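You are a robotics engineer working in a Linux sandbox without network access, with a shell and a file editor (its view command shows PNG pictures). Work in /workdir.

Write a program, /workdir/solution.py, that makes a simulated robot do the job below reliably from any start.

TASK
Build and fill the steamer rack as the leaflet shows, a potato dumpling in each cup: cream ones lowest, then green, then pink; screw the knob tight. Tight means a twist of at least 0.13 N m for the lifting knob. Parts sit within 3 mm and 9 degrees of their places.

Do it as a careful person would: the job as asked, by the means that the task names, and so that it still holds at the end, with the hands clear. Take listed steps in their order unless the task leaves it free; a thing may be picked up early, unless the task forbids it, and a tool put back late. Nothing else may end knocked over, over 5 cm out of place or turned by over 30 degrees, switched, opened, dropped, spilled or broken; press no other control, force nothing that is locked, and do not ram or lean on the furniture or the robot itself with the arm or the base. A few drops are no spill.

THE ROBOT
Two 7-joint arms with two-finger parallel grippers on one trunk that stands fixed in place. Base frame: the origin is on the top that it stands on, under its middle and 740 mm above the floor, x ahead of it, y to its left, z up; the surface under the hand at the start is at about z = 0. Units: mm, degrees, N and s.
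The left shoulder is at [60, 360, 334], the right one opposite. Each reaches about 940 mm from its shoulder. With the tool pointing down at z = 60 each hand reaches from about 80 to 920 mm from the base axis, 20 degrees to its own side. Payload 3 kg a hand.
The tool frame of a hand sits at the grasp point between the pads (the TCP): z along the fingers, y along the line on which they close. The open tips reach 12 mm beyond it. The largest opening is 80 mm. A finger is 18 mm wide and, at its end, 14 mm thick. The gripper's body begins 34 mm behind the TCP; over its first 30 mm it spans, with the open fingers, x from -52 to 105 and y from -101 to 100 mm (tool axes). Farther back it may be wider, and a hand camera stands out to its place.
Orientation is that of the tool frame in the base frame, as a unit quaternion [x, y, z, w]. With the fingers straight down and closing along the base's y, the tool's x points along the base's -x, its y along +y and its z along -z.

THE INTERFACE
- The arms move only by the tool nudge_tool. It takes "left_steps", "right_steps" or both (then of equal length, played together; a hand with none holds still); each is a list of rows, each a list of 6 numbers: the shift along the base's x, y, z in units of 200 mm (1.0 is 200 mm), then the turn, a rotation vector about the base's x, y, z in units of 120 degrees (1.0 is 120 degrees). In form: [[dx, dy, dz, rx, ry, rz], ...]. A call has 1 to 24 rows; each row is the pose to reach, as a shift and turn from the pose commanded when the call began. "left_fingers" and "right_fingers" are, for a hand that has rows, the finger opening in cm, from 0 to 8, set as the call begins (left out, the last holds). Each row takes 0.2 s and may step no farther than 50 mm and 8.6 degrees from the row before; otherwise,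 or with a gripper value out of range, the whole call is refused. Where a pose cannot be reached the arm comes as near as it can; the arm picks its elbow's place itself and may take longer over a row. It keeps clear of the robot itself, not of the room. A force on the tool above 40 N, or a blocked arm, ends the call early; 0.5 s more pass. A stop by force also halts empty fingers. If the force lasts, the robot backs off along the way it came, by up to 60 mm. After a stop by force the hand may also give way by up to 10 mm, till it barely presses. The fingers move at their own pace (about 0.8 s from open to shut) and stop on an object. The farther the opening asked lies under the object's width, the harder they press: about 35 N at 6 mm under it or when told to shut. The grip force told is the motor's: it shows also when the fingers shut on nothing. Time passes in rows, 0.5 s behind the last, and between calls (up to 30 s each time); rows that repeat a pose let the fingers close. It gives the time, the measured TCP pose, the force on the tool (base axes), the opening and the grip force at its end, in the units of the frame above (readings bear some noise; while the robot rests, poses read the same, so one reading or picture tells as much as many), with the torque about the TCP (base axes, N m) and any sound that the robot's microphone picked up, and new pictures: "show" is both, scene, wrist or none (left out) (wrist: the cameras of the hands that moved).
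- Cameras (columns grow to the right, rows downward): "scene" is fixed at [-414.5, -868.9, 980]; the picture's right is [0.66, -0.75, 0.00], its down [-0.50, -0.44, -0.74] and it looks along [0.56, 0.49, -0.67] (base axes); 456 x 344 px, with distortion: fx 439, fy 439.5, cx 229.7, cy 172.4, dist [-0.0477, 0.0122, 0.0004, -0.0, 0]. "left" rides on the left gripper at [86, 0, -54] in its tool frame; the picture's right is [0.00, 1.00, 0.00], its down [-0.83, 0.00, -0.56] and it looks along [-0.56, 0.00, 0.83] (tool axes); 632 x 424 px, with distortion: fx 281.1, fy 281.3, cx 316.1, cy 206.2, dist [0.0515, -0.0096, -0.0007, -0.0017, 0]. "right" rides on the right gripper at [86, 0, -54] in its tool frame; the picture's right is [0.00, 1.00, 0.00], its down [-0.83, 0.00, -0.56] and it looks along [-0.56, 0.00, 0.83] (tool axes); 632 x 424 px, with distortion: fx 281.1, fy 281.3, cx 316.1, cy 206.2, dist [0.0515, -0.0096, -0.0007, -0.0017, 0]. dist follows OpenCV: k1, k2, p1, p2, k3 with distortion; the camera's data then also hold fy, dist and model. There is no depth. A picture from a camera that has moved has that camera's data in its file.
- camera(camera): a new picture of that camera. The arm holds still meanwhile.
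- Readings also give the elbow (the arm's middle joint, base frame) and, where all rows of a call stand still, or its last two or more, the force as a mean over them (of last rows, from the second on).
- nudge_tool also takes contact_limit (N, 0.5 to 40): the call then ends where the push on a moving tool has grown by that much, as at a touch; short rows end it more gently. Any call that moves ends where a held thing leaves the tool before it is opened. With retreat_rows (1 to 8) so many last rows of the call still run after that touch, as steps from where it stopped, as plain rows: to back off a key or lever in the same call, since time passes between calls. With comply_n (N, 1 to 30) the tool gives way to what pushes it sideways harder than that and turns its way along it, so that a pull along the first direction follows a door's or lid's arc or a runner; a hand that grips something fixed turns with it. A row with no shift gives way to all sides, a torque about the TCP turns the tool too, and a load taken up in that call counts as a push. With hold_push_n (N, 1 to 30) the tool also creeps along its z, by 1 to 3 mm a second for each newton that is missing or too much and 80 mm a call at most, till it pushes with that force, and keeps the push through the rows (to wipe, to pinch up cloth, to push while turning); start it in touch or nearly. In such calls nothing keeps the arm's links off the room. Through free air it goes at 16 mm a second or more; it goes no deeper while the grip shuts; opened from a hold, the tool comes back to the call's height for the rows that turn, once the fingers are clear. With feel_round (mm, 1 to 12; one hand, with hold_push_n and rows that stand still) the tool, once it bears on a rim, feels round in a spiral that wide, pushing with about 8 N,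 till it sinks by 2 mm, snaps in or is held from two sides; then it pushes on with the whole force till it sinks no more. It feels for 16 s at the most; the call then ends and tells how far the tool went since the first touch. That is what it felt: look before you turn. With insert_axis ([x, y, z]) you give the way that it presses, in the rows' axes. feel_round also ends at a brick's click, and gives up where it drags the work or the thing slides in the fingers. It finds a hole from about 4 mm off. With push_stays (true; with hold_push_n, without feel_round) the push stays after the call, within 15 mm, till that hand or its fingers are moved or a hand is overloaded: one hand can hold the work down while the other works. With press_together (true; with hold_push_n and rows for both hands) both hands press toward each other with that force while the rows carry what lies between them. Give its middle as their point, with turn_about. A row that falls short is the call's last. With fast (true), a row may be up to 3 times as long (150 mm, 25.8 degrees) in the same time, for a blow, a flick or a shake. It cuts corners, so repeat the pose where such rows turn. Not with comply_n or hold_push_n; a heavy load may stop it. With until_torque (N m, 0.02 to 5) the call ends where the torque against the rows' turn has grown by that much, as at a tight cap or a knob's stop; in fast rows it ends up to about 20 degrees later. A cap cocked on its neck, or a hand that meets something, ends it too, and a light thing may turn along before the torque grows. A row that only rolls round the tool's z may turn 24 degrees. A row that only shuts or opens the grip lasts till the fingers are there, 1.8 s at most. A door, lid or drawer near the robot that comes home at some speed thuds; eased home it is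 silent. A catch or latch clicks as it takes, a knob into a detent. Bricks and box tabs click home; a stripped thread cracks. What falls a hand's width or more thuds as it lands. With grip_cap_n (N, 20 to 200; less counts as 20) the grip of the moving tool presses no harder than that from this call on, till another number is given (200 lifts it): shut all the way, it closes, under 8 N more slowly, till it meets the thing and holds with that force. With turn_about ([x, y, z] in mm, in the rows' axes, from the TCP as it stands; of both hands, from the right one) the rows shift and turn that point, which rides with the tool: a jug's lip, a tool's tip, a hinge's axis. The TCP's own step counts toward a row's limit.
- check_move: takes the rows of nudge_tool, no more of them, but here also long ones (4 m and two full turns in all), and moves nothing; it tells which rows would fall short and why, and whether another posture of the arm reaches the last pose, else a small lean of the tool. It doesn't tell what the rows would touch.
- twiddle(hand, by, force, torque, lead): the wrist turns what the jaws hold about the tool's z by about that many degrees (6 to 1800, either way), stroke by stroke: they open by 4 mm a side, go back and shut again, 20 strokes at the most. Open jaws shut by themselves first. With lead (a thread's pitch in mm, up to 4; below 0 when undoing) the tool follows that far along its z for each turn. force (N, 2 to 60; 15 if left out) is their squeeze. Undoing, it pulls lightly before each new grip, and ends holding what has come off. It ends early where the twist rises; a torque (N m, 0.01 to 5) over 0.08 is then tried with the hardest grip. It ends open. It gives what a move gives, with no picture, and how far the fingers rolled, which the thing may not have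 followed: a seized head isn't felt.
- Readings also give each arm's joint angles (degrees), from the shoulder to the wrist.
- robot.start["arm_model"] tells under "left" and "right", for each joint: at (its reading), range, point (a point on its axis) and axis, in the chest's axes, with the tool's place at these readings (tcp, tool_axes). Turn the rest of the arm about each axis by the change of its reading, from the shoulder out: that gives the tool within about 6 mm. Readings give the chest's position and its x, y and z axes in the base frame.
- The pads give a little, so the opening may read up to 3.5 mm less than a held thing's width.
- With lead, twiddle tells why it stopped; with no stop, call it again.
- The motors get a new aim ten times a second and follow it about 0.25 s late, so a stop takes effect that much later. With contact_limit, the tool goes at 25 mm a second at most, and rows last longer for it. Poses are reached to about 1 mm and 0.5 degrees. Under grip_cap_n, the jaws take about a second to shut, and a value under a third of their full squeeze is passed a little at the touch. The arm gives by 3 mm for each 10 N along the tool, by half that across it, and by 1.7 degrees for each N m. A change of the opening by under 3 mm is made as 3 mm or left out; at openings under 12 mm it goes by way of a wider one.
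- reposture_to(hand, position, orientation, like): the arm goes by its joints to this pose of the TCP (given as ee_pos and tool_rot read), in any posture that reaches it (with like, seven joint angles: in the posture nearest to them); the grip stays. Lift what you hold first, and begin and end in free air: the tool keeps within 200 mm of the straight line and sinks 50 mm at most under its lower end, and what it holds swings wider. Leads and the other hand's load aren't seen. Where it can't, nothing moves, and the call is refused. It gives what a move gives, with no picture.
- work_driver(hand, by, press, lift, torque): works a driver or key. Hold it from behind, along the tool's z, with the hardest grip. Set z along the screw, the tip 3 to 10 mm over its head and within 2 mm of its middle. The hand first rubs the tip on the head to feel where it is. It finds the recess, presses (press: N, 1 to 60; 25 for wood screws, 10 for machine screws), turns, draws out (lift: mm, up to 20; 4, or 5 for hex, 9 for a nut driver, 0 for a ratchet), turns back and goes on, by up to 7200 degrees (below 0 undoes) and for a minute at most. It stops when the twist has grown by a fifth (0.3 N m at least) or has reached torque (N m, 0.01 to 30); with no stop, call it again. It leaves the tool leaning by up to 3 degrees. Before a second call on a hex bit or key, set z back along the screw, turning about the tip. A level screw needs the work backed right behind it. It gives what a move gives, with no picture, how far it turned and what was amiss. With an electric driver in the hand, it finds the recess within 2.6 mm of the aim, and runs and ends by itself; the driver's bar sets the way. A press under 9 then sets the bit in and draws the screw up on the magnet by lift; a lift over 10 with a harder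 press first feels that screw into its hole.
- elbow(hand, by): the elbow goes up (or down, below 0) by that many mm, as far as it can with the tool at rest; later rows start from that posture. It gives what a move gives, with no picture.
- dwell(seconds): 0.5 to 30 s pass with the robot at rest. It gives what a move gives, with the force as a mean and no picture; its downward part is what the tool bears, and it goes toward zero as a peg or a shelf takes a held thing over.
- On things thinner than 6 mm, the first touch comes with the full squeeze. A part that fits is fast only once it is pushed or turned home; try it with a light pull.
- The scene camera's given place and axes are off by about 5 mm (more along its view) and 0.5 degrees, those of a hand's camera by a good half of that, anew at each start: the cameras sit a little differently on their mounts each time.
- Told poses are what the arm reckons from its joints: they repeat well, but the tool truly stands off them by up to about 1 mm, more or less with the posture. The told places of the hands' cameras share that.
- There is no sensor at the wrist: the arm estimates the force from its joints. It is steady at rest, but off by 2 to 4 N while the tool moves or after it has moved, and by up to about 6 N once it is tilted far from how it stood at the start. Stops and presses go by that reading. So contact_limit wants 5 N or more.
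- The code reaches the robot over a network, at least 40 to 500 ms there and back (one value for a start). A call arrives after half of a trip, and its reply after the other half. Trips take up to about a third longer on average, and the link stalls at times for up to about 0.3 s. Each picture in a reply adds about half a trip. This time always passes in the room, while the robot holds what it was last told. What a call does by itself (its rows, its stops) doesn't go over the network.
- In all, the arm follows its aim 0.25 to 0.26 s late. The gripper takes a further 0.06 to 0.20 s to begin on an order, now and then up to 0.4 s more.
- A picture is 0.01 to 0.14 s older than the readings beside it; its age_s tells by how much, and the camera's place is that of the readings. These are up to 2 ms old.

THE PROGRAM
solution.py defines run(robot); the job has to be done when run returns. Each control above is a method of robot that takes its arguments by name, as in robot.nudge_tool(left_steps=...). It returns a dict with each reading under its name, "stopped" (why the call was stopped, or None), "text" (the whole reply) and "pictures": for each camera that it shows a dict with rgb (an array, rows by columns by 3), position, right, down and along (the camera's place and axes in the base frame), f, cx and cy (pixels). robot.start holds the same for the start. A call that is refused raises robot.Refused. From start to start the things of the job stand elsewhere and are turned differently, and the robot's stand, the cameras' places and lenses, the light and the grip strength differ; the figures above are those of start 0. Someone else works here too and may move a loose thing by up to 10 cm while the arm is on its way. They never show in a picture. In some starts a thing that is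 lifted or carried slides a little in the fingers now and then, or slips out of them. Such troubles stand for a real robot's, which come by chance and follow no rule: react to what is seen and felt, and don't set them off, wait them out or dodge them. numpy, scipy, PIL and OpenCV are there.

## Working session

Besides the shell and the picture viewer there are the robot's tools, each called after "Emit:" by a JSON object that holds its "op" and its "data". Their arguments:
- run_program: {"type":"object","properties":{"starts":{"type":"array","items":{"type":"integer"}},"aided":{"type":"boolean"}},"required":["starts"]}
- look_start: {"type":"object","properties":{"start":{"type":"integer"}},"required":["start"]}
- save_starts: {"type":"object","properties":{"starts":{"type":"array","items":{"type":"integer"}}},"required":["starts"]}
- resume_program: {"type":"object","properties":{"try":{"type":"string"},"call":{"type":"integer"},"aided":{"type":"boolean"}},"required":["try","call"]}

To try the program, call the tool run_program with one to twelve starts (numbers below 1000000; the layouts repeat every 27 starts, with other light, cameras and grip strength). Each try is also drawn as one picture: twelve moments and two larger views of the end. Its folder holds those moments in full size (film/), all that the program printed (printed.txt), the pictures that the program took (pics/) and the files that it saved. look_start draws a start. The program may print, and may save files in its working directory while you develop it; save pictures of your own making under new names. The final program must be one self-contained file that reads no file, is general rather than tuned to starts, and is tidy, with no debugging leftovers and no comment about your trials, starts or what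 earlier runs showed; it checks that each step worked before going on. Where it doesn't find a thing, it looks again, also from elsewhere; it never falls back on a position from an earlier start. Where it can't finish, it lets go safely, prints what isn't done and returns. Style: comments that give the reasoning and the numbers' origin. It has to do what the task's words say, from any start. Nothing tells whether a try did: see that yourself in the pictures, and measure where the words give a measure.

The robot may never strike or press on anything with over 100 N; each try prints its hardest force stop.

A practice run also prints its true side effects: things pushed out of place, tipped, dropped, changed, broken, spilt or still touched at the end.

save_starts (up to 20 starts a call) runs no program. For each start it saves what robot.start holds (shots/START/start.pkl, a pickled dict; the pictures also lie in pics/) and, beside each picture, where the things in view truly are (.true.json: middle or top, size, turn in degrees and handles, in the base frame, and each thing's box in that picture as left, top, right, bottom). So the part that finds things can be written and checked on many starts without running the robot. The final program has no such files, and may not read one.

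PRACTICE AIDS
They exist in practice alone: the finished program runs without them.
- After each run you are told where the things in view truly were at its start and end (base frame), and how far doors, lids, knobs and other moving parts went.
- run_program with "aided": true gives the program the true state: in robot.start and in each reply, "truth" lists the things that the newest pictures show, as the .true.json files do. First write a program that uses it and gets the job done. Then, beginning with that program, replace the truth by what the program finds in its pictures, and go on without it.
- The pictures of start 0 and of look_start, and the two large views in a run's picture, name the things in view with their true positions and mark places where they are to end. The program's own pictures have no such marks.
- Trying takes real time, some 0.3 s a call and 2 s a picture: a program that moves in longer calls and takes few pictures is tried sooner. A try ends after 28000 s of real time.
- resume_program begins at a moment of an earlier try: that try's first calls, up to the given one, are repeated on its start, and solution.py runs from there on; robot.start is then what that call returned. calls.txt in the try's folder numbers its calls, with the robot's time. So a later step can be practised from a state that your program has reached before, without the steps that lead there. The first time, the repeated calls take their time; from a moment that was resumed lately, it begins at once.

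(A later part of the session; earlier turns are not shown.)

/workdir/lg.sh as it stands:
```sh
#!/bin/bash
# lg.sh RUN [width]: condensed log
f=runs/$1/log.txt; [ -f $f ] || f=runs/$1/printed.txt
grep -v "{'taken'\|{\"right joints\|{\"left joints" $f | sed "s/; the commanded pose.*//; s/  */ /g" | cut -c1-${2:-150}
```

```bash
cd /workdir; ./lg.sh 070_start182 150 | tail -n +151 | grep -v "in hand\|rings\|low dots\| dots \|margins" | head -170
```

```text
# 14 green call 513 pic 110 t 840.6 cpu 60
 plan 3 [ 303.88 -517.63 10. ] [ 303.28 -517.53 33.06 -10. -25. 0. ] [ 448.24 -232.69 99.38 15. -25. 0. ]
 seen green [ 305.18 -518.12 10. ] [ 1.3 -0.49 0. ] 0.0
 loose 36.9 37.3 0.3
 grip [ 304.58 -518.02 33.06 -10. -25. 0. ] [0.72 0.22 0.04] 36.1 0.0
 placed [ 0.54 0.38 17.8 ]
# 15 green call 548 pic 115 t 905.3 cpu 66
 plan 1 [ 383.31 -386.31 10. ] [ 382.92 -386.78 33.06 50. -25. 0. ] [ 361.45 -197.01 99.38 120. -25. 0. ]
 seen green [ 384.5 -385.57 10. ] [1.19 0.74 0. ] 0.0
 grip [ 384.11 -386.04 33.06 50. -25. 0. ] [ 0.09 -0.56 -0.36] 37.3 1.1
 placed [ 0.34 -0.49 17.8 ]
# 16 green call 573 pic 120 t 948.5 cpu 72
 plan 2 [ 375.83 -521.96 10. ] [ 375.24 -521.86 33.06 -10. -25. 0. ] [ 386.75 -257.78 99.38 -70. -25. 0. ]
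 seen green [ 376.91 -522.32 10. ] [ 1.08 -0.36 0. ] 0.0
 loose 36.9 37.1 0.2
 grip [ 376.32 -522.22 33.06 -10. -25. 0. ] [ 0.18 -0.18 0.74] 35.8 1.3
 placed [ 0.63 0.2 17.8 ]
# 17 green call 604 pic 125 t 1007.7 cpu 77
 plan 0 [ 231.85 -513.5 10. ] [ 233.21 -513.74 33.14 -10. -40. 0. ] [ 423.59 -169.43 99.68 65. -40. 0. ]
 seen green [ 233.16 -514.29 10. ] [ 1.31 -0.79 0. ] 0.0
 grip [ 234.51 -514.53 33.14 -10. -40. 0. ] [ 0.19 0.03 -0.44] 37.1 1.7
 NO DOTS
 placed [-0.08 0.31 17.8 ]
 cups {0, 1, 2, 3} {0, 1, 2, 3} []
 in cup 0 135 [ 0.02 0.23 13.5 ] 1.0 0.83 132
 in cup 1 135 [-0.04 -0.2 13.5 ] 1.0 0.42 133
 in cup 2 135 [ 0.58 -0.16 13.5 ] 1.0 0.67 134
 in cup 3 135 [ 0.26 0.26 13.5 ] 1.0 0.67 135
# 18 tray call 648 pic 135 t 1080.1 cpu 80
 post [-0.3 0.1 0. ] 0.24
 seen tray [245.09 174.99 0.26] [-0.32 -0.08 0.26] 8.66
 seen tray [244.95 174.93 0.13] [-0.14 -0.06 0.13] 8.57
 grip [247.92 175.38 22. 8.57 -45. 0. ] [ 0.18 -0.38 0.1 ] 24.1 43.8
 lowest [ 403.74 -211.63 138.03 112.86 -45.21 0.02] 0
 ! 675 nudge_tool 1118.2 {'stopped': 'stopped in row 11 (right hand): the held thing left the tool
Looking again: a move was cut short: stopped in row 11 (right hand): the held thing left the tool
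# 19 tray call 675 pic 141 t 1118.2 cpu 82
 post [0.3 0.2 0. ] 0.31
 seated
 cups {0, 1, 2, 3} {0, 1, 2, 3} []
 in cup 0 135 [-0.07 -0.29 13.5 ] 0.99 1.86 147
 in cup 1 135 [-0.04 -0.27 13.5 ] 1.0 1.14 148
 in cup 2 135 [ 0.63 -0.17 13.5 ] 0.69 4.82 149
 in cup 3 135 [ 0.27 0.28 13.5 ] 0.64 6.41 150
 lumps knob 0.8 1.0 [ 526. -440. 0.]
 lumps knob 0.8 1.0 [ 524. -438. 0.]
 lumps knob 0.8 1.0 [ 524. -438. 0.]
 lumps knob 0.8 1.0 [ 526. -438. 0.]
# 20 green call 742 pic 161 t 1214.3 cpu 108
 inspected knob [ 522.25 -439.63 13.78] [-3.75 -1.63 -2.22] 0.0 3.03 162 163 164
 plan 2 [ 387.38 -258.22 73.3 ] [ 387.17 -257.65 99.38 -70. -25. 0. ] [ 387.17 -257.65 99.38 -70. -25. 0. ]
 seen green [ 388.73 -254. 73.3 ] [1.35 4.23 0. ] 0.0
 loose 36.9 37.1 0.2
 loose 35.9 36.0 0.6
 grip [ 388.53 -253.43 99.38 -70. -25. 0. ] [ 0.47 -0.27 -0.08] 35.2 0.6
 placed [ 0.62 0.66 17.8 ]
# 21 green call 799 pic 169 t 1328.9 cpu 112
 plan 3 [ 448.99 -231.82 73.3 ] [ 448.42 -232.02 99.38 20. -25. 0. ] [ 448.42 -232.02 99.38 20. -25. 0. ]
 seen green [ 447.32 -225.12 73.3 ] [-1.67 6.69 0. ] 0.0
 seen green [ 447.35 -226.35 73.3 ] [ 0.03 -1.22 0. ] 0.0
 grip [ 446.96 -225.88 99.38 -50. -25. 0. ] [ 0.14 0.08 -0.88] 36.9 1.5
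 placed [ 0.67 -0.36 17.8 ]
 cups {0, 1, 2, 3} {0, 1, 2, 3} []
 in cup 0 135 [-1.11 0.25 13.5 ] 1.0 2.0 177
 in cup 1 135 [-0.72 -0.43 13.5 ] 1.0 0.95 178
 in cup 2 135 [ 0.24 -0.29 13.5 ] 1.0 1.05 179
 in cup 3 135 [-0.31 0.43 13.5 ] 1.0 0.42 180
# 22 tray call 850 pic 180 t 1410.4 cpu 115
Looking again: no loose tray is in sight
# 23 tray call 850 pic 180 t 1410.4 cpu 116
 post [-0.2 -0.1 0. ] -0.59
 seated
 cups {0, 1, 2, 3} {0, 1, 2, 3} []
 in cup 0 135 [-1.53 0.37 13.5 ] 1.0 2.08 186
 in cup 1 135 [-0.97 -1. 13.5 ] 1.0 0.96 187
 in cup 2 135 [ 1.1 -0.57 13.5 ] 1.0 1.03 188
 in cup 3 135 [ 0.15 1.2 13.5 ] 1.0 0.4 189
 lumps knob 0.8 1.0 [ 522. -440. 0.]
# 24 tray call 891 pic 192 t 1463.2 cpu 121
 inspected knob [ 522.21 -439.67 13.37] [ 0.21 0.33 -2.63] 0.0 2.9 193 194 195
 post [0.2 0. 0. ] 0.04
Looking again: the tray is not where it was
# 25 tray call 917 pic 199 t 1506.7 cpu 124
 post [-0.1 0. 0. ] 0.09
 seated
 cups {0, 1, 2, 3} {0, 1, 2, 3} []
 in cup 0 135 [-1.28 0.36 13.5 ] 0.99 2.06 205
 in cup 1 135 [-0.88 -0.94 13.5 ] 1.0 0.99 206
 in cup 2 135 [ 0.82 -0.62 13.5 ] 1.0 1.02 207
 in cup 3 135 [-0.06 0.92 13.5 ] 1.0 0.43 208
 lumps knob 0.8 1.0 [ 520. -442. 0.]
# 26 tray call 961 pic 211 t 1565.6 cpu 130
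 inspected knob [ 522.19 -439.64 13.72] [ 2.19 2.36 -2.28] 0.0 2.97 212 213 214
 post [0. 0.2 0. ] 0.28
Looking again: the tray is not where it was
# 27 tray call 989 pic 218 t 1611.0 cpu 133
 post [ 0.1 -0.1 0. ] -0.05
 seated
 cups {0, 1, 2, 3} {0, 1, 2, 3} []
 in cup 0 135 [-1.33 0.1 13.5 ] 0.96 2.01 224
 in cup 1 135 [-1.15 -0.96 13.5 ] 1.0 0.98 225
 in cup 2 135 [ 0.34 -0.56 13.5 ] 1.0 1.05 226
 in cup 3 135 [-0.14 0.6 13.5 ] 1.0 0.39 227
 lumps knob 0.8 0.91 [142. 420. 0.]
 lumps knob 0.8 1.0 [ 520. -436. 0.]
# 28 tray call 1050 pic 233 t 1692.6 cpu 143
 inspected knob [ 522.09 -439.53 13.38] [ 2.09 -3.53 -2.62] 0.0 2.93 234 235 236
 post [-0.1 -0.1 0. ] -0.15
Looking again: the tray is not where it was
# 29 tray call 1080 pic 240 t 1747.8 cpu 146
 post [0.1 0. 0. ] 0.2
 seated
 cups {0, 1, 2, 3} {0, 1, 2, 3} []
 in cup 0 135 [-1.43 0.25 13.5 ] 1.0 2.07 246
 in cup 1 135 [-0.64 -0.79 13.5 ] 1.0 0.98 247
 in cup 2 135 [ 0.52 -0.31 13.5 ] 1.0 1.07 248
 in cup 3 135 [-0.17 0.83 13.5 ] 1.0 0.36 249
 lumps knob 0.8 1.0 [ 524. -438. 0.]
# 30 tray call 1125 pic 252 t 1808.3 cpu 152
 inspected knob [ 522.23 -439.63 13.58] [-1.77 -1.63 -2.42] 0.0 2.89 253 254 255
 post [-0.1 0.1 0. ] 0.11
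Looking again: the tray is not where it was
# 31 tray call 1152 pic 259 t 1854.7 cpu 155
 post [ 0.1 -0.2 0. ] -0.27
 seated
 cups {0, 1, 2, 3} {0, 1, 2, 3} []
 in cup 0 135 [-1.45 0.3 13.5 ] 0.94 2.07 265
 in cup 1 135 [-0.95 -0.86 13.5 ] 1.0 0.94 266
 in cup 2 135 [ 0.46 -0.41 13.5 ] 1.0 1.12 267
 in cup 3 135 [-0.05 1.14 13.5 ] 1.0 0.4 268
 lumps knob 0.8 1.0 [ 520. -440. 0.]
# 32 tray call 1204 pic 271 t 1924.0 cpu 161
 inspected knob [ 522.35 -439.41 13.68] [ 2.35 0.59 -2.32] 0.0 2.91 272 273 274
 post [-0.2 0.2 0. ] 0.04
Looking again: the tray is not where it was
# 33 tray call 1235 pic 278 t 1980.2 cpu 165
 post [-0.1 -0.1 0. ] -0.1
 seated
 cups {0, 1, 2, 3} {0, 1, 2, 3} []
 in cup 0 135 [-1.15 0.25 13.5 ] 0.99 2.04 284
 in cup 1 135 [-0.57 -0.89 13.5 ] 1.0 0.95 285
 in cup 2 135 [ 0.81 -0.35 13.5 ] 1.0 1.0 286
 in cup 3 135 [ 0.19 1.03 13.5 ] 1.0 0.37 287
 lumps knob 0.8 0.91 [144. 422. 0.]
 lumps knob 0.8 1.0 [ 522. -436. 0.]
# 34 tray call 1288 pic 293 t 2051.7 cpu 175
 inspected knob [ 522.26 -439.46 13.81] [ 0.26 -3.46 -2.19] 0.0 2.94 294 295 296
 post [0.2 0.1 0. ] 0.32
Looking again: the tray is not where it was
# 35 tray call 1312 pic 300 t 2095.7 cpu 179
 post [0. 0. 0.] -0.32
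 seated
 cups {0, 1, 2, 3} {0, 1, 2, 3} []
 in cup 0 135 [-1.49 0.25 13.5 ] 1.0 2.05 306
 in cup 1 135 [-0.96 -0.95 13.5 ] 1.0 0.97 307
 in cup 2 135 [ 0.69 -0.69 13.5 ] 1.0 1.11 308
 in cup 3 135 [-0.24 0.95 13.5 ] 1.0 0.43 309
 lumps knob 0.8 1.0 [ 520. -440. 0.]
 lumps knob 0.8 1.0 [ 520. -440. 0.]
# 36 tray call 1365 pic 315 t 2167.3 cpu 189
 inspected knob [ 522.1 -439.49 13.43] [ 2.1 0.51 -2.57] 0.0 2.92 316 317 318
 post [0. 0. 0.] 0.44
Looking again: the tray is not where it was
# 37 tray call 1390 pic 322 t 2212.3 cpu 193
 post [-0.1 -0.1 0. ] -0.36
 seated
 cups {0, 1, 2, 3} {0, 1, 2, 3} []
 in cup 0 135 [-1.47 0.18 13.5 ] 1.0 2.04 328
 in cup 1 135 [-0.73 -0.81 13.5 ] 1.0 0.93 329
 in cup 2 135 [ 0.88 -0.44 13.5 ] 1.0 1.23 330
```

```bash
cd /workdir; cat src/50_hand.py src/60_parts.py
```

```text
# ---------------------------------------------------------------- moving the hand

NO_LOAD = np.zeros((0, 3))
# A pose high above everything, and the joint angles with which the arm stands there at ease.
HOME, HOME_JOINTS = pose([450, -330, 400], 20, -20), [5, -10, 0, 130, 0, 80, 0]


def steps_along(waypoints, stride):
    """Poses after the first waypoint, at most `stride` mm and 8 degrees apart."""
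    steps = []
    for a, b in zip(waypoints, waypoints[1:]):
        count = max(np.linalg.norm((b - a)[:3]) / stride, np.linalg.norm((b - a)[3:]) / 8)
        steps.extend(np.linspace(a, b, int(np.ceil(count)) + 1)[1:])
    return np.array(steps or waypoints[-1:])


def rows_for(start, poses):
    """The poses as rows of nudge_tool."""
    turns = Rotation.from_matrix(axes_of(poses) @ axes_of(start).T).as_rotvec(degrees=True)
    # Past half a revolution the turn goes on, and does not swing round the other way.
    for before, turn in zip(turns, turns[1:]):
        if np.linalg.norm(turn - before) > 180:
            turn *= 1 - 360 / np.linalg.norm(turn)
    return np.hstack([(poses[:, :3] - start[:3]) / 200, turns / 120]).tolist()


class Hand:
    """One of the hands: its moves, its grip and its camera."""

    def __init__(self, robot, side):
        self.robot, self.side = robot, side
        self.pose = np.zeros(6)
        self.note(robot.start)
        # The camera's place and rotation vector in the tool's frame; calibration corrects them.
        picture, to_tool = robot.start["pictures"][side], axes_of(self.pose).T
        axes = to_tool @ np.column_stack([picture["right"], picture["down"], picture["along"]])
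        self.mount = np.r_[to_tool @ (picture["position"] - self.pose[:3]),
                           Rotation.from_matrix(axes).as_rotvec(degrees=True)]

    def note(self, reply):
        """Takes in the readings of a reply."""
        axes = Rotation.from_quat(reply[self.side + "_tool_rot"]).as_matrix()
        self.pose = pose_from(reply[self.side + "_ee_pos"], axes, self.pose[3])
        self.opening, self.grip = reply[self.side + "_width"], reply[self.side + "_grasp_force"]
        self.force = np.array(reply[self.side + "_wrist_force"])
        self.elbow, self.joints = reply[self.side + "_elbow"], reply[self.side + "_joint angles"]
        return reply

    def nudge(self, poses, opening=None, **options):
        """One call through these poses; tells why it was stopped, if it was."""
        rows = {self.side + "_steps": rows_for(self.pose, np.array(poses))}
        if opening is not None:
            rows[self.side + "_fingers"] = float(np.clip(opening / 10, 0, 8))
        reply = self.note(self.robot.nudge_tool(**rows, **options))
        return reply["stopped"] or ("the arm touched something" if "leant" in reply["text"] else None)

    def follow(self, waypoints, stride=45.0, **options):
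        """Goes through the waypoints and comes to rest; tells why it was stopped, if it was."""
        steps = steps_along([self.pose, *waypoints], stride)
        steps = np.vstack([steps, steps[-1], steps[-1]])
        # Twenty rows keep the turn of a call under half a revolution.
        for part in np.array_split(steps, int(np.ceil(len(steps) / 20))):
            stopped = self.nudge(part, **options)
            if stopped:
                return stopped
            if np.linalg.norm((part[-1] - self.pose)[:3]) > 6 or abs(part[-1] - self.pose)[3:].max() > 4:
                return "out of reach"
        return None

    def go(self, *waypoints, **options):
        stopped = self.follow(waypoints, **options)
        if stopped:
            raise Trouble(f"a move was cut short: {stopped}")

    def shift(self, offsets, **options):
        """One call of plain shifts. Turns by tenths of a degree would only wind up the
        friction in the wrist, so fine moves leave them out."""
        return self.nudge([self.pose + np.r_[offset, 0, 0, 0] for offset in offsets], **options)

    def point(self, held):
        """Where this point of the tool's frame is now."""
        return self.pose[:3] + axes_of(self.pose) @ held

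    def centre(self, held, goal, within):
        """Brings a point of the tool's frame to the goal. The joints stick and slip by
        up to a millimetre, so this takes some tries."""
        for _ in range(8):
            miss = goal - self.point(held)
            if np.hypot(*miss[:2]) < within and abs(miss[2]) < 1.0:
                break
            self.shift([0.8 * miss] * 3)

    def feel_down(self, depth, limit=6.0, stride=2.0):
        """Goes slowly down by up to `depth`; tells whether it met something."""
        count = min(int(abs(depth) / stride) + 1, 23)
        stopped = self.shift(np.outer(np.minimum(np.arange(1, count + 2), count), -UP * depth / count),
                             contact_limit=limit)
        if stopped and "force" not in stopped and "held" not in stopped:
            raise Trouble(f"a move was cut short: {stopped}")
        return bool(stopped)

    def steady_grip(self):
        """The grip force once the fingers have settled; a single reading scatters by 0.4 N."""
        self.robot.dwell(seconds=0.5)
        return np.mean([self.note(self.robot.dwell(seconds=0.5))[self.side + "_grasp_force"]
                        for _ in range(4)])

    def fingers(self, opening):
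        self.nudge([self.pose] * 3, opening=opening)

    def look(self):
        picture = self.robot.camera(camera=self.side)["pictures"][self.side]
        return View(picture, self.pose, self.mount, self.opening)

    def in_sight(self, distance):
        """The point of the tool's frame that lies this far ahead of the camera."""
        return self.mount[:3] + distance * turned(self.mount[3:])[:, 2]

    def aimed_at(self, point, distance, yaw, pitch):
        """The pose whose camera has this point in the middle of its picture."""
        return poses_for(point, self.in_sight(distance), [yaw], pitch)[0]

    def reaches(self, waypoints):
        """Whether the arm, as it stands, can follow the waypoints without meeting itself."""
        steps = steps_along([self.pose, *waypoints], 20)
        steps = steps[np.unique(np.linspace(0, len(steps) - 1, 24).round().astype(int))]
        reply = self.robot.check_move(**{self.side + "_steps": rows_for(self.pose, steps)})
        return "fall short" not in reply["text"]

    def raise_elbow(self):
        """The elbow tends to sink sideways, which takes the wrist off the planned way."""
        if posture(self.pose[None])[1][0, 2] - self.elbow[2] > 7:
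            self.note(self.robot.elbow(hand=self.side, by=300))

    def go_home(self):
        """Goes by the joints, from high above everything, to where the arm stands at ease."""
        self.note(self.robot.reposture_to(
            hand=self.side, position=HOME[:3].tolist(), like=HOME_JOINTS,
            orientation=Rotation.from_matrix(axes_of(HOME)).as_quat().tolist()))
        self.pose[3] = wrap(self.pose[3])

    def unwind(self, room):
        """The first and third joints can wind up against each other till one meets its limit."""
        if abs(self.joints[2]) > 35:
            self.travel(HOME, room)
            self.go_home()

    def ways_to(self, goal, room, load, margin, spare):
        """Ways to the goal, the lowest first, that keep the hand and its load `margin` clear of
        everything and the joints `spare` degrees off their limits, but for the first stretch
        straight up and the last one straight down."""
        points = np.vstack([hand_points(self.opening), load])

        def is_clear(poses):
            # Above 42 mm they also miss a loose thing that has been moved unseen.
            lowest = poses[:, 2] + (axes_of(poses)[:, 2] @ points.T).min(1)
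            clear = (lowest >= 42) & (posture(poses)[0] >= spare)
            clear[clear] = room.clearance(poses[clear], points, margin + 1) >= margin
            return clear

        def clear_above(q):
            poses = (lifted(q, dz) for dz in range(0, 300, 10))
            return next((above for above in poses if is_clear(above[None])[0]), None)

        def raised(q, z, out):
            return pose(at_height(q, z) + out * heading(bearing(q[:3] - SHOULDER)), *q[3:])

        first, last = clear_above(self.pose), clear_above(goal)
        if first is None or last is None:
            return
        # A bulge keeps the elbow off its limits: outward near the shoulder, inward far from it.
        bulges = [(0, 0, 0)] + [(a * size, size, b * size) for size in (70, -70, 140, -140)
                                for a, b in ((0, 0), (1, 0), (0, 1))]
        for top, outs in product(np.arange(max(first[2], last[2]), 520, 30), bulges):
            way = [first, *(raised(q, top, out)
                            for q, out in zip((first, (first + last) / 2, last), outs)), last]
            steps = steps_along(way, 20)
            if is_clear(steps[::4]).all() and is_clear(steps).all():
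                yield way

    def way_to(self, goal, room, load, onward):
        """The roomiest way that also lets the hand go `onward` straight down from the goal."""
        for margin, spare in ((15, 5), (10, 3), (6, 0.6), (3, 0.6)):
            for way in islice(self.ways_to(goal, room, load, margin, spare), 6):
                if self.reaches(way + [lifted(goal, -onward)]):
                    return way
        return None

    def unfold(self, room):
        """Folded up near its shoulder, the arm may be unable to lift without meeting itself.
        It then edges to where the joints have more to spare."""
        edges = np.vstack([np.pad(ring(20, 8, 8), ((0, 0), (0, 3))), np.outer([12, -12], np.eye(6)[3])])
        for _ in range(6):
            if self.pose[2] > POST_TOP + 100 or self.reaches([lifted(self.pose, 50)]):
                return
            poses = self.pose + edges[room.clearance(self.pose + edges, hand_points(self.opening)) > 1]
            poses = sorted(poses, key=lambda q: -posture(np.array([q, lifted(q, 80)]))[0].sum())
            self.follow(list(islice((q for q in poses if self.reaches([q])), 1)), stride=8.0)

    def travel(self, goal, room, load=NO_LOAD, onward=0.0):
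        self.raise_elbow()
        way = self.way_to(goal, room, load, onward)
        if way is None:
            # The arm may be caught in an odd posture. Going by the joints sinks 50 mm at most.
            self.follow([lifted(self.pose, max(350 - self.pose[2], 0))], stride=28.0)
            if self.pose[2] > POST_TOP + 100:
                self.go_home()
            way = self.way_to(goal, room, load, onward)
        if way is None:
            raise NoWay("there is no clear way")
        for leg in (way, [goal]) if way[-1][2] > goal[2] else (way,):
            self.go(*leg, stride=28.0 if len(load) else 45.0)
            self.raise_elbow()
# ---------------------------------------------------------------- what is where

# Each kind of thing as columns: radius and height.
SHAPES = {"tray": [(TRAY_R, CUP_TOP), (HUB_R, HUB_TOP)], "lid": [(LID_R, PLATE), (HUB_R, LID_TOP)],
          "tube": [(TUBE_R, TUBE_H)], "knob": [(KNOB_R, KNOB_H)],
          **{colour: [(DUMPLING_R, 22), (17, 26), (11, DUMPLING_H)] for colour in COLOURS}}


def body_of(kind):
    """Points on and in a thing, from its middle."""
    half = SHAPES[kind][-1][1] / 2
    outline = PROFILES.get(kind) or [(r, z - half) for r, top in SHAPES[kind] for z in (0, top)]
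    return np.vstack([ring(share * radius, z, int(share * radius) + 4)
                      for share in (0.2, 0.6, 1) for radius, z in outline])


class Thing:
    """A loose part: its kind, the point under its middle where it rests, its yaw and its axis.
    The axis of a small thing is None while it is not known whether it has fallen over."""

    def __init__(self, kind, at, yaw=0.0, axis=UP):
        self.kind, self.at, self.yaw, self.axis = kind, at, yaw, axis
        self.shifted = False

    @property
    def upright(self):
        return self.axis is not None and tilt_of(self.axis) < 1

    @property
    def on_tray(self):
        return self.kind in PROFILES and self.at[2] > BOARD_TOP + 8

    @property
    def axes(self):
        return frame_along(self.axis) @ spin(self.yaw)

    @property
    def middle(self):
        return self.at - (body_of(self.kind) @ self.axes[2]).min() * UP

    def columns(self):
        # However a small thing lies, it is within 22 mm of its middle and under 40 mm high.
        shape = SHAPES[self.kind] if self.upright else [(22, 40)]
        return [[*self.at[:2], radius, self.at[2] + top] for radius, top in shape]


class Rack:
    """The foot and what sits on its post."""

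    def __init__(self):
        self.post, self.yaw = None, 0.0
        self.parts = []
        # The top tray: its turn from the post's yaw and which of its cups are filled.
        self.twist, self.filled = 0.0, set()
        self.tight = False

    @property
    def seat(self):
        """The height at which the next part comes to rest."""
        return COLLAR_TOP + sum(SHAPES[kind][-1][1] for kind in self.parts)

    @property
    def floor(self):
        """The height of the top tray's underside."""
        return COLLAR_TOP + STOREY * (self.parts.count("tray") - 1)

    @property
    def colour(self):
        """The colour that belongs on the top tray."""
        return COLOURS[self.parts.count("tray") - 1]

    @property
    def next(self):
        """The kind of thing that the leaflet asks for next; None when all is done."""
        if self.parts[-1:] == ["tube"] and len(self.filled) < 4:
            return self.colour
        return None if self.tight else (STACK + ["twist"])[len(self.parts)]

    @property
    def rims(self):
        """Radius and height of the disc that is the rack's outline from above, and of the
        next one, which may be on already."""
        rims = {"top": (TRAY_R, self.floor + PLATE) if self.parts else (FOOT_R, FOOT_RIM)}
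        return {**rims, "next": (TRAY_R, self.seat + PLATE)} if self.next == "tray" else rims

    def lacks(self, kind):
        """How many things of this kind have yet to go onto the rack."""
        if kind not in COLOURS:
            return STACK.count(kind) - self.parts.count(kind)
        ahead = COLOURS.index(kind) + 1 - self.parts.count("tray")
        return 4 - len(self.filled) if ahead == 0 else 4 * (ahead > 0)

    def stands_well(self, leeway):
        """Whether all four cups can be filled. A cup that points at the shoulder cannot, so
        a face of the post has to; and nearer than 340 mm the elbow is at its end."""
        return (abs(apart(self.post, SHOULDER) - 380) < 40 * leeway
                and abs(wrap(self.yaw - bearing(self.post - SHOULDER), 90)) < 10 * leeway)

    def cups(self):
        return at_height(self.post, self.floor) + CUPS @ spin(self.yaw + self.twist).T

    def move_to(self, post, yaw):
        self.post, self.yaw = post, self.yaw + wrap(yaw - self.yaw, 90)

    def columns(self, rims=True):
        middle = list(self.post[:2])
        corners = self.post + ring(POST_HALF, 0, 4) @ spin(self.yaw + 45).T
        columns = [middle + [3, POST_TOP], middle + [POST_HALF, POST_SHOULDER + 1],
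                   middle + [HUB_R, self.seat], middle + [FOOT_R, FOOT_RIM + 6],
                   *[[*corner[:2], 2.1, POST_SHOULDER + 1] for corner in corners]]
        if self.parts:
            columns.append(middle + [TRAY_R, self.floor + (CUP_TOP if rims else PLATE)])
            for cup in self.cups()[sorted(self.filled)]:
                columns += Thing(COLOURS[0], cup + (PLATE + 1) * UP).columns()
        if "lid" in self.parts:
            columns.append(middle + [LID_R, LID_RIM])
        if "knob" in self.parts:
            columns.append(middle + [KNOB_R, POST_TOP + KNOB_H])
        return columns


class Hold:
    """How a part sits in the hand: the middle of its underside and its axes in the tool's frame."""

    def __init__(self, thing, tcp, tool_axes, at, axes):
        self.thing = thing
        self.at, self.axes = tool_axes.T @ (at - tcp), tool_axes.T @ axes

    @property
    def middle(self):
        return self.at + self.axes[:, 2] * SHAPES[self.thing.kind][-1][1] / 2

    def seen_from(self, view):
        """The part's place and axes in the room when this picture was taken."""
        return view.tcp + view.tool_axes @ self.at, view.tool_axes @ self.axes

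    def carry(self, point, part_yaw, yaw_near):
        """The hand's pose that has the part level at this point and yaw."""
        axes = spin(part_yaw) @ self.axes.T
        return pose_from(point - axes @ self.at, axes, yaw_near)

    def poses(self, point, part_yaws):
        """All such poses, also those that differ by a full turn of the wrist."""
        poses = np.array([self.carry(point, part_yaw, near) for part_yaw in part_yaws
                          for near in (0, 110)])
        return np.unique(poses.round(3), axis=0)

    def points(self):
        return body_of(self.thing.kind) @ self.axes.T + self.middle


def name_of(kind):
    return kind + " dumpling" if kind in COLOURS else kind.replace("twist", "knob's tightening")
```

```bash
cd /workdir; sed -n 1,520p src/70_job.py
```

```text
# ---------------------------------------------------------------- the job

# For each part: the opening to come down with, the widths that tell a good grip, and grips as
# pitch, height of the TCP and how far it stays short of the part's axis. The heights put the
# pads' lower corners just above the plate, or as low as the hand's body allows.
GRIPS = {"tray": (34, (22, 27), [(-45, 22.0, 3.0)]),
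         "tube": (40, (19, 31), [(-45, 22.0, 4.0), (-38, 23.0, 5.0), (-55, 24.0, 5.5)]),
         "lid": (40, (22, 27), [(-35, 19.5, 0.0), (-25, 19.0, -2.0)]),
         "knob": (52, (25, 38), [(0, 21.0, 0.0)])}
# Grips that are no good at the post, but serve to bring a part out of a tight corner.
SPARE_GRIPS = {"tray": [(-35, 21.5, 2.0), (0, 26.5, 0.0)], "lid": [(0, 16.5, 0.0), (15, 18.5, 0.0)]}
# Within these pitches the fingers are the hand's lowest part; so it can tip a thing by 87 degrees.
LOW_PITCHES = np.array([-52, -40, -25, -10, 5, 20, 35])
DUMPLING_PITCHES = (-50, -45, -40, -35, -25, -15, 14, 22)
# A dumpling is 38 to 40 mm wide and pushes back with 0.8 N for each mm; 7 N dent it. Fingers
# that close on it overshoot, so they are set in free air and slid down over its round sides.
# The widest opening that presses with twice its weight is the one to carry it with; the
# narrowest comes near a dent, and is kept for when something has gone wrong.
DUMPLING_PINCHES, DUMPLING_OPEN, DUMPLING_SQUEEZE = (2.8, 3.8, 4.8), 46, 0.75
# A dumpling has to sit within 3 mm; its place is measured to about half of one.
# With each one that is set down anew, a little more is allowed.
WELL_PLACED = 2.2
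# From this height of the TCP, all that hangs from the hand passes over the post.
OVER_POST = 225.0
# The twist asked for, call by call: well over the 0.13 N m, as the arm only estimates it.
# The filled rack stands that by its weight; should it turn along, less is asked.
TWISTS, LAST_TWIST = (0.3, 0.3, 0.3, 0.25, 0.2), 0.35
# Sweeps over the table, as x, yaw and pitch; the later ones look behind what hid a thing,
# and to the far side, where it may have rolled.
SWEEPS = ((390, 0, -38), (440, 15, -25), (300, -25, -45), (650, 10, -15))


def opening_for(kind):
    return DUMPLING_OPEN if kind in COLOURS else GRIPS[kind][0]


def dumpling_in_hand(pitch):
    """A dumpling's middle in the tool's frame: near the pads' lowest corner, since the
    fingers have to stay above the cup's rim."""
    return np.array([np.clip(pitch / 6, -4.5, 4.5), 0, 7.5])


def finger_depth(pitch):
    """How far the fingers reach below the TCP."""
    return 12 * np.cos(np.radians(pitch)) + 9 * abs(np.sin(np.radians(pitch)))


def righting(kind, axis):
    """For a thing with this axis in the tool's frame: the least tilt with which it can be
    set down, and the pitch for that. Only the knob and the big parts have a right way up."""
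    pitches = np.arange(LOW_PITCHES[0], LOW_PITCHES[-1] + 1)
    rises = np.cos(np.radians(pitches)) * -axis[2] - np.sin(np.radians(pitches)) * axis[0]
    rises = abs(rises) if kind in ("tube", *COLOURS) else rises
    return np.degrees(np.arccos(min(rises.max(), 1))), pitches[rises.argmax()]


class Job:
    def __init__(self, robot):
        self.robot = robot
        self.hand, self.left = Hand(robot, "right"), Hand(robot, "left")
        self.table = self.leaflet = None
        # The loose things, the board under the dumplings, and places where a close look found nothing.
        self.things, self.board, self.mirages = [], [], []
        self.rack = Rack()
        # The held part, the pose in which it was taken, and whether it is round the post.
        self.hold, self.taken_at, self.threaded = None, None, False
        # The opening with which the fingers came down, and for which there is room.
        self.wide = self.hand.opening
        self.goal, self.shunned = None, []
        self.ready, self.troubles, self.retakes, self.rack_in_doubt = False, 0, 0, False

    def room(self, without=(), growth=0.0, rims=True):
        """The obstacles as they are, or as they will be once the rack has grown by so much.
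        The cups' rims are left out for poses that are laid out just above them."""
        rack = self.rack
        columns = [c for thing in self.things if thing not in without for c in thing.columns()]
        if rack.post is not None:
            columns += rack.columns(rims)
            if growth:
                columns.append([*rack.post[:2], TRAY_R, rack.seat + growth])
            if self.rack_in_doubt:
                # Someone may have moved it by 100 mm.
                columns.append([*rack.post[:2], TRAY_R + 100, POST_TOP])
        return Room(columns + self.board, self.leaflet, self.shunned)

    def travel(self, goal, onward=0.0):
        self.goal = lifted(goal, -onward)
        self.hand.travel(goal, self.room(), self.hold.points() if self.hold else NO_LOAD, onward)

    def is_stray(self, thing):
        """Whether a small thing has fallen over, or rests on more than the table, the board
        or a cup that is meant for it."""
        supports = [0, BOARD_TOP] + [self.rack.floor + DOT_Z] * (thing.kind == self.rack.colour)
        return thing.kind in PROFILES and not (thing.upright and np.isclose(thing.at[2], supports).any())

    def loose(self, kind):
        found = [thing for thing in self.things if thing.kind == kind and not self.is_stray(thing)]
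        if not found:
            raise Trouble(f"no loose {name_of(kind)} is in sight")
        return found

    def doubt(self, at):
        return sum(apart(at, mirage) < 25 for mirage in self.mirages)

    def unseen(self, kind):
        return self.rack.lacks(kind) - sum(thing.kind == kind for thing in self.things)

    def open_to(self, opening):
        self.wide = opening
        if abs(self.hand.opening - opening) > 3:
            self.hand.fingers(opening)

    def let_go(self):
        self.open_to(self.wide)
        self.hold, self.threaded = None, False

    # ------------------------------------------------------------ looking

    def survey(self):
        """Looks over the table from above the post's and the leaflet's reach, and again
        from elsewhere while something is missing."""
        hand, views = self.hand, []
        if hand.pose[2] < 250 and self.rack.post is None:
            hand.go(lifted(hand.pose, 250 - hand.pose[2]))
        # Repeated surveys start with another sweep and stand aside, so that other spots are hidden.
        ys = np.array([-430, -130, 170]) - 90 * (self.troubles // 2 % 2)
        for x, yaw, pitch in np.roll(SWEEPS, -(max(self.troubles - 1, 0) % 3), axis=0):
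            for y in ys if hand.pose[1] < ys[1] else ys[::-1]:
                look = hand.aimed_at([x, y, 0], 425, yaw, pitch)
                if best_of(look[None], self.room(), HAND_BODY, 0)[1] > 2:
                    self.travel(look)
                    views.append(hand.look())
            if self.table is None:
                self.table = table_tint(views[len(views) // 2])
            if self.take_stock(views):
                return views
        self.add_lumps(views, -np.inf)
        return views

    def take_stock(self, views):
        """Notes the loose things; tells whether all that are still needed were seen."""
        table, rack = self.table, self.rack
        if not self.ready:
            self.leaflet = find_leaflet(views, table) or self.leaflet
        discs = {"tray": (TRAY_R, PLATE), "lid": (LID_R, PLATE), "foot": (FOOT_R, FOOT_RIM)}
        seen = []
        for view in views:
            found = find_discs(view, table, discs)
            found += [("tube", at) for at in find_tubes(view, *below_camera(view, TUBE_H))]
            found = [Thing(kind, at_height(at, 0)) for kind, at in found]
            found += [Thing(*dumpling) for dumpling in find_dumplings(view, table)]
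            seen += [(view.eye, thing) for thing in found if self.doubt(thing.at) < 2]
        # Of several sightings of one thing, the steepest is the truest; a hub may pass for a tube.
        seen.sort(key=lambda sighting: (sighting[1].kind == "tube", apart(sighting[0], sighting[1].at)))
        if not self.ready:
            rack.post = next((thing.at for _, thing in seen if thing.kind == "foot"), rack.post)
        if rack.post is None:
            raise Trouble("the foot is not in sight")
        # What seems to lie behind the leaflet or the rack is printed or sits on them.
        paper, steel = Room([], self.leaflet), Room(rack.columns()[2:], None)
        known, self.things = self.things, [thing for thing in self.things if thing.on_tray]
        for eye, thing in seen:
            sight = np.linspace(thing.at + 15 * UP, eye, 40)
            # One too many that lies close to another thing is that thing's reflection.
            spacing = 20 if self.unseen(thing.kind) > 0 else 45
            if (thing.kind != "foot" and paper.gap(thing.at[None], 1)[0] > 0
                    and steel.gap(sight, 1).min() > -3 and apart(thing.at, rack.post) > FOOT_R
                    and all(apart(thing.at, other.at) > spacing for other in self.things)):
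                self.things.append(thing)
                old = next((old for old in known if old.kind == thing.kind and old.upright
                            and apart(old.at, thing.at) < 12), None)
                if old:
                    thing.yaw, thing.shifted = old.yaw, old.shifted
                elif self.ready and thing.kind in PROFILES:
                    # Once the work has begun, a small thing in a new place may have fallen there.
                    thing.axis = None
        if not self.ready:
            self.board += [[*thing.at[:2], 52, BOARD_TOP] for thing in self.things
                           if thing.at[2] > 0 and all(apart(thing.at, c) > 20 for c in self.board)]
        self.add_lumps(views, 0.8)
        complete = self.leaflet is not None and all(self.unseen(kind) <= 0 for kind in SHAPES)
        # Where too few of a kind are seen, the hidden ones are taken to be where they were.
        for thing in known:
            if self.unseen(thing.kind) > 0 and all(apart(thing.at, t.at) > 20 for t in self.things):
                self.things.append(thing)
        return complete

    def add_lumps(self, views, least):
        """The knob, and small things that have fallen over, show from afar only as patches.
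        The clearest ones are taken for what is missing, till a close look tells better."""
        for kind in [kind for kind in PROFILES if self.unseen(kind) > 0]:
            known = Room([c for t in [self.rack, *self.things] for c in t.columns()], self.leaflet)
            lumps = [(score - 0.3 * self.doubt(at), at)
                     for score, at in find_lumps(views, self.table, known, kind)]
            lumps = sorted(lumps, key=lambda lump: -lump[0])[:self.unseen(kind)]
            say('   lumps', kind, least, *[x for lump in lumps for x in lump])
            self.things += [Thing(kind, at, axis=None) for score, at in lumps if score > least]

    def views_of(self, thing):
        """Up to three close views of a thing. The best ones are near, pass nothing on their
        way, leave the arm at ease, and differ by 45 degrees."""
        hand, middle, views = self.hand, thing.at + 16 * UP, []
        looks = np.vstack([poses_for(middle, hand.in_sight(distance), YAWS[::3], pitch)
                           for distance, pitch in product((140, 200, 280), (-60, -34, -15, 0))])
        # From this height on, the hand misses a small thing that it does not know of.
        looks = looks[looks[:, 2] > 62]
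        margins = margins_of(looks, self.room(), hand_points(hand.opening), 150)[0]
        looks, margins = looks[margins > 4], margins[margins > 4]
        sights, others = looks[:, :3] + axes_of(looks) @ hand.mount[:3] - middle, self.room([thing])
        ranges = np.linalg.norm(sights, axis=1)
        merits = np.array([others.gap(np.linspace(middle + sight / 6, middle + sight, 24), 15).min()
                           for sight in sights]) - ranges / 20 + 2 * np.minimum(margins, 10)
        for _ in range(min(len(looks), 8)):
            best = merits.argmax()
            angles = np.degrees(np.arccos(np.minimum(sights @ sights[best] / ranges / ranges[best], 1)))
            try:
                self.travel(looks[best])
            except NoWay:
                merits[abs(looks[:, 3] - looks[best, 3]) < 20] -= 20
                continue
            views.append(hand.look())
            if len(views) == 3:
                break
            merits -= np.maximum(45 - angles, 0)
        return views

    def inspect(self, thing):
        """Finds out how a small thing lies; tells whether it is there."""
        guess, views = thing.at + 16 * UP, self.views_of(thing)
        middle, axis, clearness = fit_outline(views, thing.kind, guess) if views else (guess, UP, 0)
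        say('   inspected', thing.kind, middle, middle - guess, tilt_of(axis), clearness, *[v.name for v in views])
        # Steel mirrors the table, so as little as a third of a tube may look grey.
        shares = [colour_share(view, self.table, middle, thing.kind) for view in views]
        if clearness < 2.2 or np.median(shares) < (0.2 if thing.kind == "tube" else 0.6):
            self.things.remove(thing)
            self.mirages.append(thing.at)
            return False
        # The fit is good to 10 degrees and 1.5 mm; what has fallen over rests at 30 degrees or more.
        axis = -axis if axis[2] < 0 and thing.kind != "knob" else axis
        thing.axis = UP if tilt_of(axis) < 20 else axis
        thing.at = thing.at + middle - thing.middle
        for support in (0, BOARD_TOP, self.rack.floor + DOT_Z):
            if abs(thing.at[2] - support) < 3:
                thing.at = at_height(thing.at, support)
        return True

    def calibrate(self):
        """The camera sits some millimetres off its told place; the post allows half of one."""
        hand, views, fits = self.hand, [], []
        tray = max(self.loose("tray"), key=lambda thing: thing.at[0])
        for yaw, pitch in ((-10, -34), (60, -10), (125, -34)):
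            self.travel(hand.aimed_at(tray.at, 190, yaw, pitch))
            views.append(hand.look())
            fits.append(fit_tray(views[-1], tray.at, np.eye(3), 36))
            if fits[-1] is None:
                raise Trouble("the tray's perforations were not found")
        mount, slack = calibrate(views, fits, hand.mount)
        if slack > 0.6:
            raise Trouble("the views of the tray do not agree")
        hand.mount = mount

    def best_look(self, poses):
        look, margin = best_of(poses, self.room(), hand_points(self.hand.opening), 0, 20)
        if margin < 1:
            raise Trouble("there is no place to look from")
        return look

    def eye_at(self, point, pitch, distance=0.0):
        """The best pose with the camera at this point, or aimed at it from a distance."""
        return self.best_look(poses_for(point, self.hand.in_sight(distance), YAWS, pitch))

    def find_post(self):
        """Measures the post's top from three sides; from straight above it hardly shows."""
        hand, rack = self.hand, self.rack
        for _ in range(2):
            middle = self.eye_at(at_height(rack.post, max(272, rack.seat + 116)), -25)
            views = []
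            for way in (-100, 0, 100):
                self.travel(middle + np.r_[27 * heading(middle[3] + way), 0, 0, 0])
                views.append(hand.look())
            post = fit_post(views, rack.post, rack.seat)
            if post and apart(post[0], rack.post) < 4:
                say('   post', post[0] - rack.post, wrap(post[1] - rack.yaw, 90))
                return rack.move_to(*post)
            say('   POST?', post)
            rack.post = self.find_rack(self.look_down_on_rack())
        # Little of it shows above the last tube. The rim will do till the stud is seen in a hole.
        if not rack.parts:
            raise Trouble("the post was not found")

    def find_rack(self, view):
        """The middle of the rack's uppermost rim, in a view from above it."""
        found = [at for _, at in find_discs(view, self.table, self.rack.rims, 0.45)
                 if apart(at, self.rack.post) < 130]
        if not found:
            raise Trouble("the rack is not where it was")
        return at_height(found[0], 0)

    def look_down_on_rack(self):
        """A view from straight above the rack, which is followed if it has been moved."""
        rack = self.rack
        for _ in range(3):
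            self.travel(self.eye_at(at_height(rack.post, 400), -32))
            view = self.hand.look()
            middle = self.find_rack(view)
            if apart(middle, rack.post) < 6:
                return view
            rack.post = middle
        raise Trouble("the rack does not keep still")

    # ------------------------------------------------------------ the foot

    def stand_rack(self, shut_in=()):
        """Takes the rack by the top of its post to a free spot where it stands well, and
        away from the things that it shuts in."""
        hand, rack = self.hand, self.rack
        others = Room([c for thing in self.things for c in thing.columns()] + self.board, self.leaflet)
        spots = [at_height(SHOULDER, 0) + out * heading(way)
                 for out in range(345, 410, 10) for way in range(5, 50, 3)]

        def blocked(spot):
            return others.gap(np.linspace(rack.post, spot, 12)[1:], 150).min() < FOOT_R + 4

        def merit(spot):
            free = min(others.gap(spot[None], 150)[0] - TRAY_R, 45)
            return (free + 3 * min(free - 8, 0) - 30 * blocked(spot) - apart(spot, rack.post) / 5
                    - abs(apart(spot, SHOULDER) - 370) / 4
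                    + sum(min(apart(spot, thing.at), 190) for thing in shut_in))

        spot = max(spots, key=merit)
        turn = wrap(bearing(spot - SHOULDER) - rack.yaw, 90)
        height = max(POST_SHOULDER - 6, rack.seat + 13)
        # Near the shoulder only a leaning hand leaves the elbow enough room.
        for pitch in (0, -25, -45):
            grip, margin = best_of(poses_for(at_height(rack.post, height), TCP,
                                             rack.yaw + np.arange(-270, 271, 90), pitch),
                                   self.room(), HAND_BODY, 60, 8)
            if margin > 4:
                break
        say('   stand', rack.post, spot, turn, merit(spot), grip, margin)
        self.open_to(40)
        self.travel(lifted(grip, OVER_POST - height), OVER_POST - height)
        if apart(self.find_rack(hand.look()), rack.post) > 6:
            raise Trouble("the rack has been moved")
        hand.go(grip, stride=10, contact_limit=10)
        hand.fingers(0)
        if not 8 < hand.opening < 12:
            raise Trouble("the fingers missed the post")
        # The arm gives by 3 to 5 mm under the rack's weight.
        over = 40 * blocked(spot)
        there = pose(at_height(spot, height + 10), grip[3] + turn, pitch)
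        hand.go(lifted(hand.pose, 10), stride=3)
        hand.go(lifted(hand.pose, over), lifted(there, over), there, stride=8)
        rack.move_to(spot, rack.yaw + turn)
        hand.shift(np.outer([2, 4, 6, 8, 10, 10], -UP))
        self.let_go()
        self.find_post()

    # ------------------------------------------------------------ taking

    def plan_part(self, thing, grips, room=None):
        """The best of these grips on a part, and its margin."""
        plans = []
        for rank, (pitch, height, short) in enumerate(grips):
            # The pads' corners fit only into the gaps between a tray's cups.
            yaws = thing.yaw + np.arange(-270, 361, 90) if thing.kind == "tray" else YAWS
            held = axes_of(pose(UP, 0, pitch)).T @ [-short, 0, -height]
            grip, margin = best_of(poses_for(thing.at, held, yaws, pitch), room or self.room([thing]),
                                   hand_points(GRIPS[thing.kind][0]), 50)
            plans.append((margin > 2, min(margin, 8) - rank, grip, margin))
        return max(plans, key=lambda plan: plan[:2])[2:]

    def plan_regrip(self, thing, room=None):
        """A grip that brings a thing out of a corner, and its margin. If it has fallen over,
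        it is the grip after which the hand can tip it the most nearly upright."""
        kind, room = thing.kind, room or self.room([thing])
        if kind not in PROFILES:
            return self.plan_part(thing, GRIPS[kind][2] + SPARE_GRIPS[kind], room)
        yaws, groups = YAWS[::3] + wrap(bearing(thing.axis) - YAWS[0], 15), {}
        # The bite is how far the fingertips reach below the thing's middle.
        for pitch, bite in product(LOW_PITCHES, (8, 5.5, 3, -3)):
            grips = poses_for(thing.middle, dumpling_in_hand(pitch), yaws, pitch)
            grips[:, 2] = thing.middle[2] - bite + finger_depth(pitch)
            for grip, axis in zip(grips, thing.axis @ axes_of(grips)):
                # A rigid thing stays put only if the jaws close across its axis or on its ends.
                across, ends = abs(axis[1]) < 0.1, abs(axis[1]) > 0.98
                if bite > 0 if kind in COLOURS else ends or thing.upright or across and bite > 0:
                    groups.setdefault((righting(kind, axis)[0] // 12, -bite), []).append(grip)
        plans = []
        for key in sorted(groups):
            plans.append(best_of(np.array(groups[key]), room, hand_points(opening_for(kind)), 50, 6))
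            if plans[-1][1] > 3:
                break
        return max(plans, key=lambda plan: plan[1])

    def measure(self, view, thing):
        """Corrects a loose thing's place from a close look."""
        found = []
        if thing.kind == "tray":
            fit = fit_tray(view, thing.at, np.eye(3))
            found = [(fit.origin, fit.yaw)] if fit else []
        elif thing.kind == "lid":
            hole = fit_hole(view, thing.at + LID_TOP * UP)
            found = [hole] if hole else []
        elif thing.kind == "tube":
            top = fit_tube(view, thing.at + TUBE_H * UP)
            found = [] if top is None else [(top, 0.0)]
        elif thing.kind == "knob":
            # It has just been inspected; before a dark ground its neck does not show.
            neck = fit_neck(view, thing.at)
            found = [(thing.at if neck is None else neck, 0.0)]
        else:
            seen = find_dumplings(view, self.table, thing.at[2])
            found = [(at, 0.0) for colour, at in seen if colour == thing.kind]
            # A neighbour that has been moved may be in the fingers' way.
            self.things += [Thing(colour, at, axis=None) for colour, at in seen
                            if 30 < apart(at, thing.at) < 75 and apart(at, self.rack.post) > TRAY_R
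                            and all(apart(at, other.at) > 14 for other in self.things)]
        found = sorted(found, key=lambda place: apart(place[0], thing.at))
        if not found or apart(found[0][0], thing.at) > 30:
            self.things.remove(thing)
            raise Trouble(f"the {name_of(thing.kind)} is not where it was")
        say('   seen', thing.kind, found[0][0], found[0][0] - thing.at, found[0][1])
        # Only a tray's height is measured; it may have fallen onto something.
        at, thing.yaw = found[0]
        thing.at = at if thing.kind == "tray" and at[2] > 2.5 else at_height(at, thing.at[2])

    def hover(self, thing, plan):
        """Stands over the grip that `plan` chooses until a close look agrees with what was
        known of the thing; returns that grip."""
        name = name_of(thing.kind)
        self.open_to(opening_for(thing.kind))
        for _ in range(4):
            grip, margin = plan()
            if margin < 1:
                raise Trouble(f"there is no room to take the {name}")
            self.travel(lifted(grip, 32), 32)
            at, yaw, known = thing.at, thing.yaw, len(self.things)
            self.measure(self.hand.look(), thing)
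            turn = wrap(thing.yaw - yaw, 90) if thing.kind == "tray" else 0.0
            if apart(thing.at, at) < 5 and abs(turn) < 4 and len(self.things) == known:
                return pose(thing.at + spin(turn) @ (grip[:3] - at), grip[3] + turn, grip[4])
        raise Trouble(f"the {name} does not keep still")

    def take(self, thing, grip):
        """Takes a thing from above this grip and lifts it a little."""
        hand = self.hand
        self.things.remove(thing)
        try:
            (self.wedge if thing.kind in COLOURS else self.pinch)(thing, grip)
        except Trouble:
            self.mirages += [thing.at] * (thing.kind in PROFILES)
            raise
        say('   grip', grip, hand.pose[:3] - grip[:3], hand.opening, hand.grip)
        askew = hand.pose[2] - grip[2] if hand.pose[2] > grip[2] + 3 else 0
        underside = thing.middle + askew * UP - thing.axis * SHAPES[thing.kind][-1][1] / 2
        self.hold = Hold(thing, hand.pose[:3], axes_of(hand.pose), underside, thing.axes)
        self.taken_at = hand.pose
        hand.go(lifted(hand.pose, 35), stride=10)
        if askew:
            raise Trouble(f"the {name_of(thing.kind)} did not lie flat")

    def line_up(self, grip, height=16):
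        """Comes down till the fingertips are just above the thing, and evenly on its two sides."""
        self.hand.go(lifted(grip, height), stride=5, contact_limit=10)
        self.hand.centre(TCP, grip[:3] + height * UP, 0.6)

    def pinch(self, thing, grip):
        hand, (narrowest, widest) = self.hand, GRIPS[thing.kind][1]
        self.line_up(grip)
        # On a tray or lid that lies askew the fingers meet the plate early, yet beside the hub.
        early = hand.feel_down(hand.pose[2] - grip[2], 8) and hand.pose[2] > grip[2] + 3
        if early and thing.kind in PROFILES:
            raise Trouble(f"the fingers met something beside the {thing.kind}")
        hand.fingers(0)
        if not narrowest < hand.opening < widest:
            raise Trouble(f"the fingers missed the {thing.kind}")

    def wedge(self, dumpling, grip):
        """Slides the fingers over a dumpling, slowly, since a jolt sets off the gripper's squeeze."""
        hand, height = self.hand, 16 if dumpling.upright else 22
        width = np.ptp(skin(dumpling.kind) @ dumpling.axes.T @ axes_of(grip)[:, 1])
        # The push rocks a tray by 4 degrees. The fingers follow the sinking cup and ease off
        # slowly, as a tray that snaps back shifts all its dumplings.
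        give = 4.0 if dumpling.on_tray and dumpling.upright else 0.0
        pinches = DUMPLING_PINCHES if self.troubles else DUMPLING_PINCHES[:-1]
        for pinch in pinches:
            hand.fingers(round(width - pinch))
            self.line_up(grip, height)
            # The rubbing reads as a push of 10 N, and now and then of enough to end the call.
            for _ in range(3):
                met = hand.feel_down(hand.pose[2] - grip[2] + give, 20, 0.7)
                if not met or hand.pose[2] < grip[2] + 1:
                    break
            else:
                raise Trouble("the fingers met something beside the dumpling")
            if give:
                hand.shift(np.outer(np.linspace(0.1, 1, 10), (grip[2] - hand.pose[2]) * UP))
                # The cup sinks by 1 to 4 mm, which leaves the dumpling some 2 mm deeper in the grip.
                dumpling.at = at_height(dumpling.at, self.rack.floor + DOT_Z + 2)
            if pinch == pinches[-1] or hand.steady_grip() > DUMPLING_SQUEEZE:
                return
            say('   loose', width - pinch, hand.opening, hand.grip)
            hand.fingers(DUMPLING_OPEN)
            hand.go(lifted(grip, height + 2), stride=6)

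    def take_part(self, kind):
        """Takes the part of this kind that the growing rack would be most in the way of."""
        grips = GRIPS[kind][2]

        def rank(thing):
            now, later = (self.plan_part(thing, grips, self.room([thing], growth))[1]
                          for growth in (0, 2 * STOREY))
            return min(now, 3), -later - apart(thing.at, self.rack.post) / 50

        thing = max(self.loose(kind), key=rank)
        self.take(thing, self.hover(thing, lambda: self.plan_part(thing, grips)))
        self.check_hold(self.hand.look())

    def still_holds(self):
```

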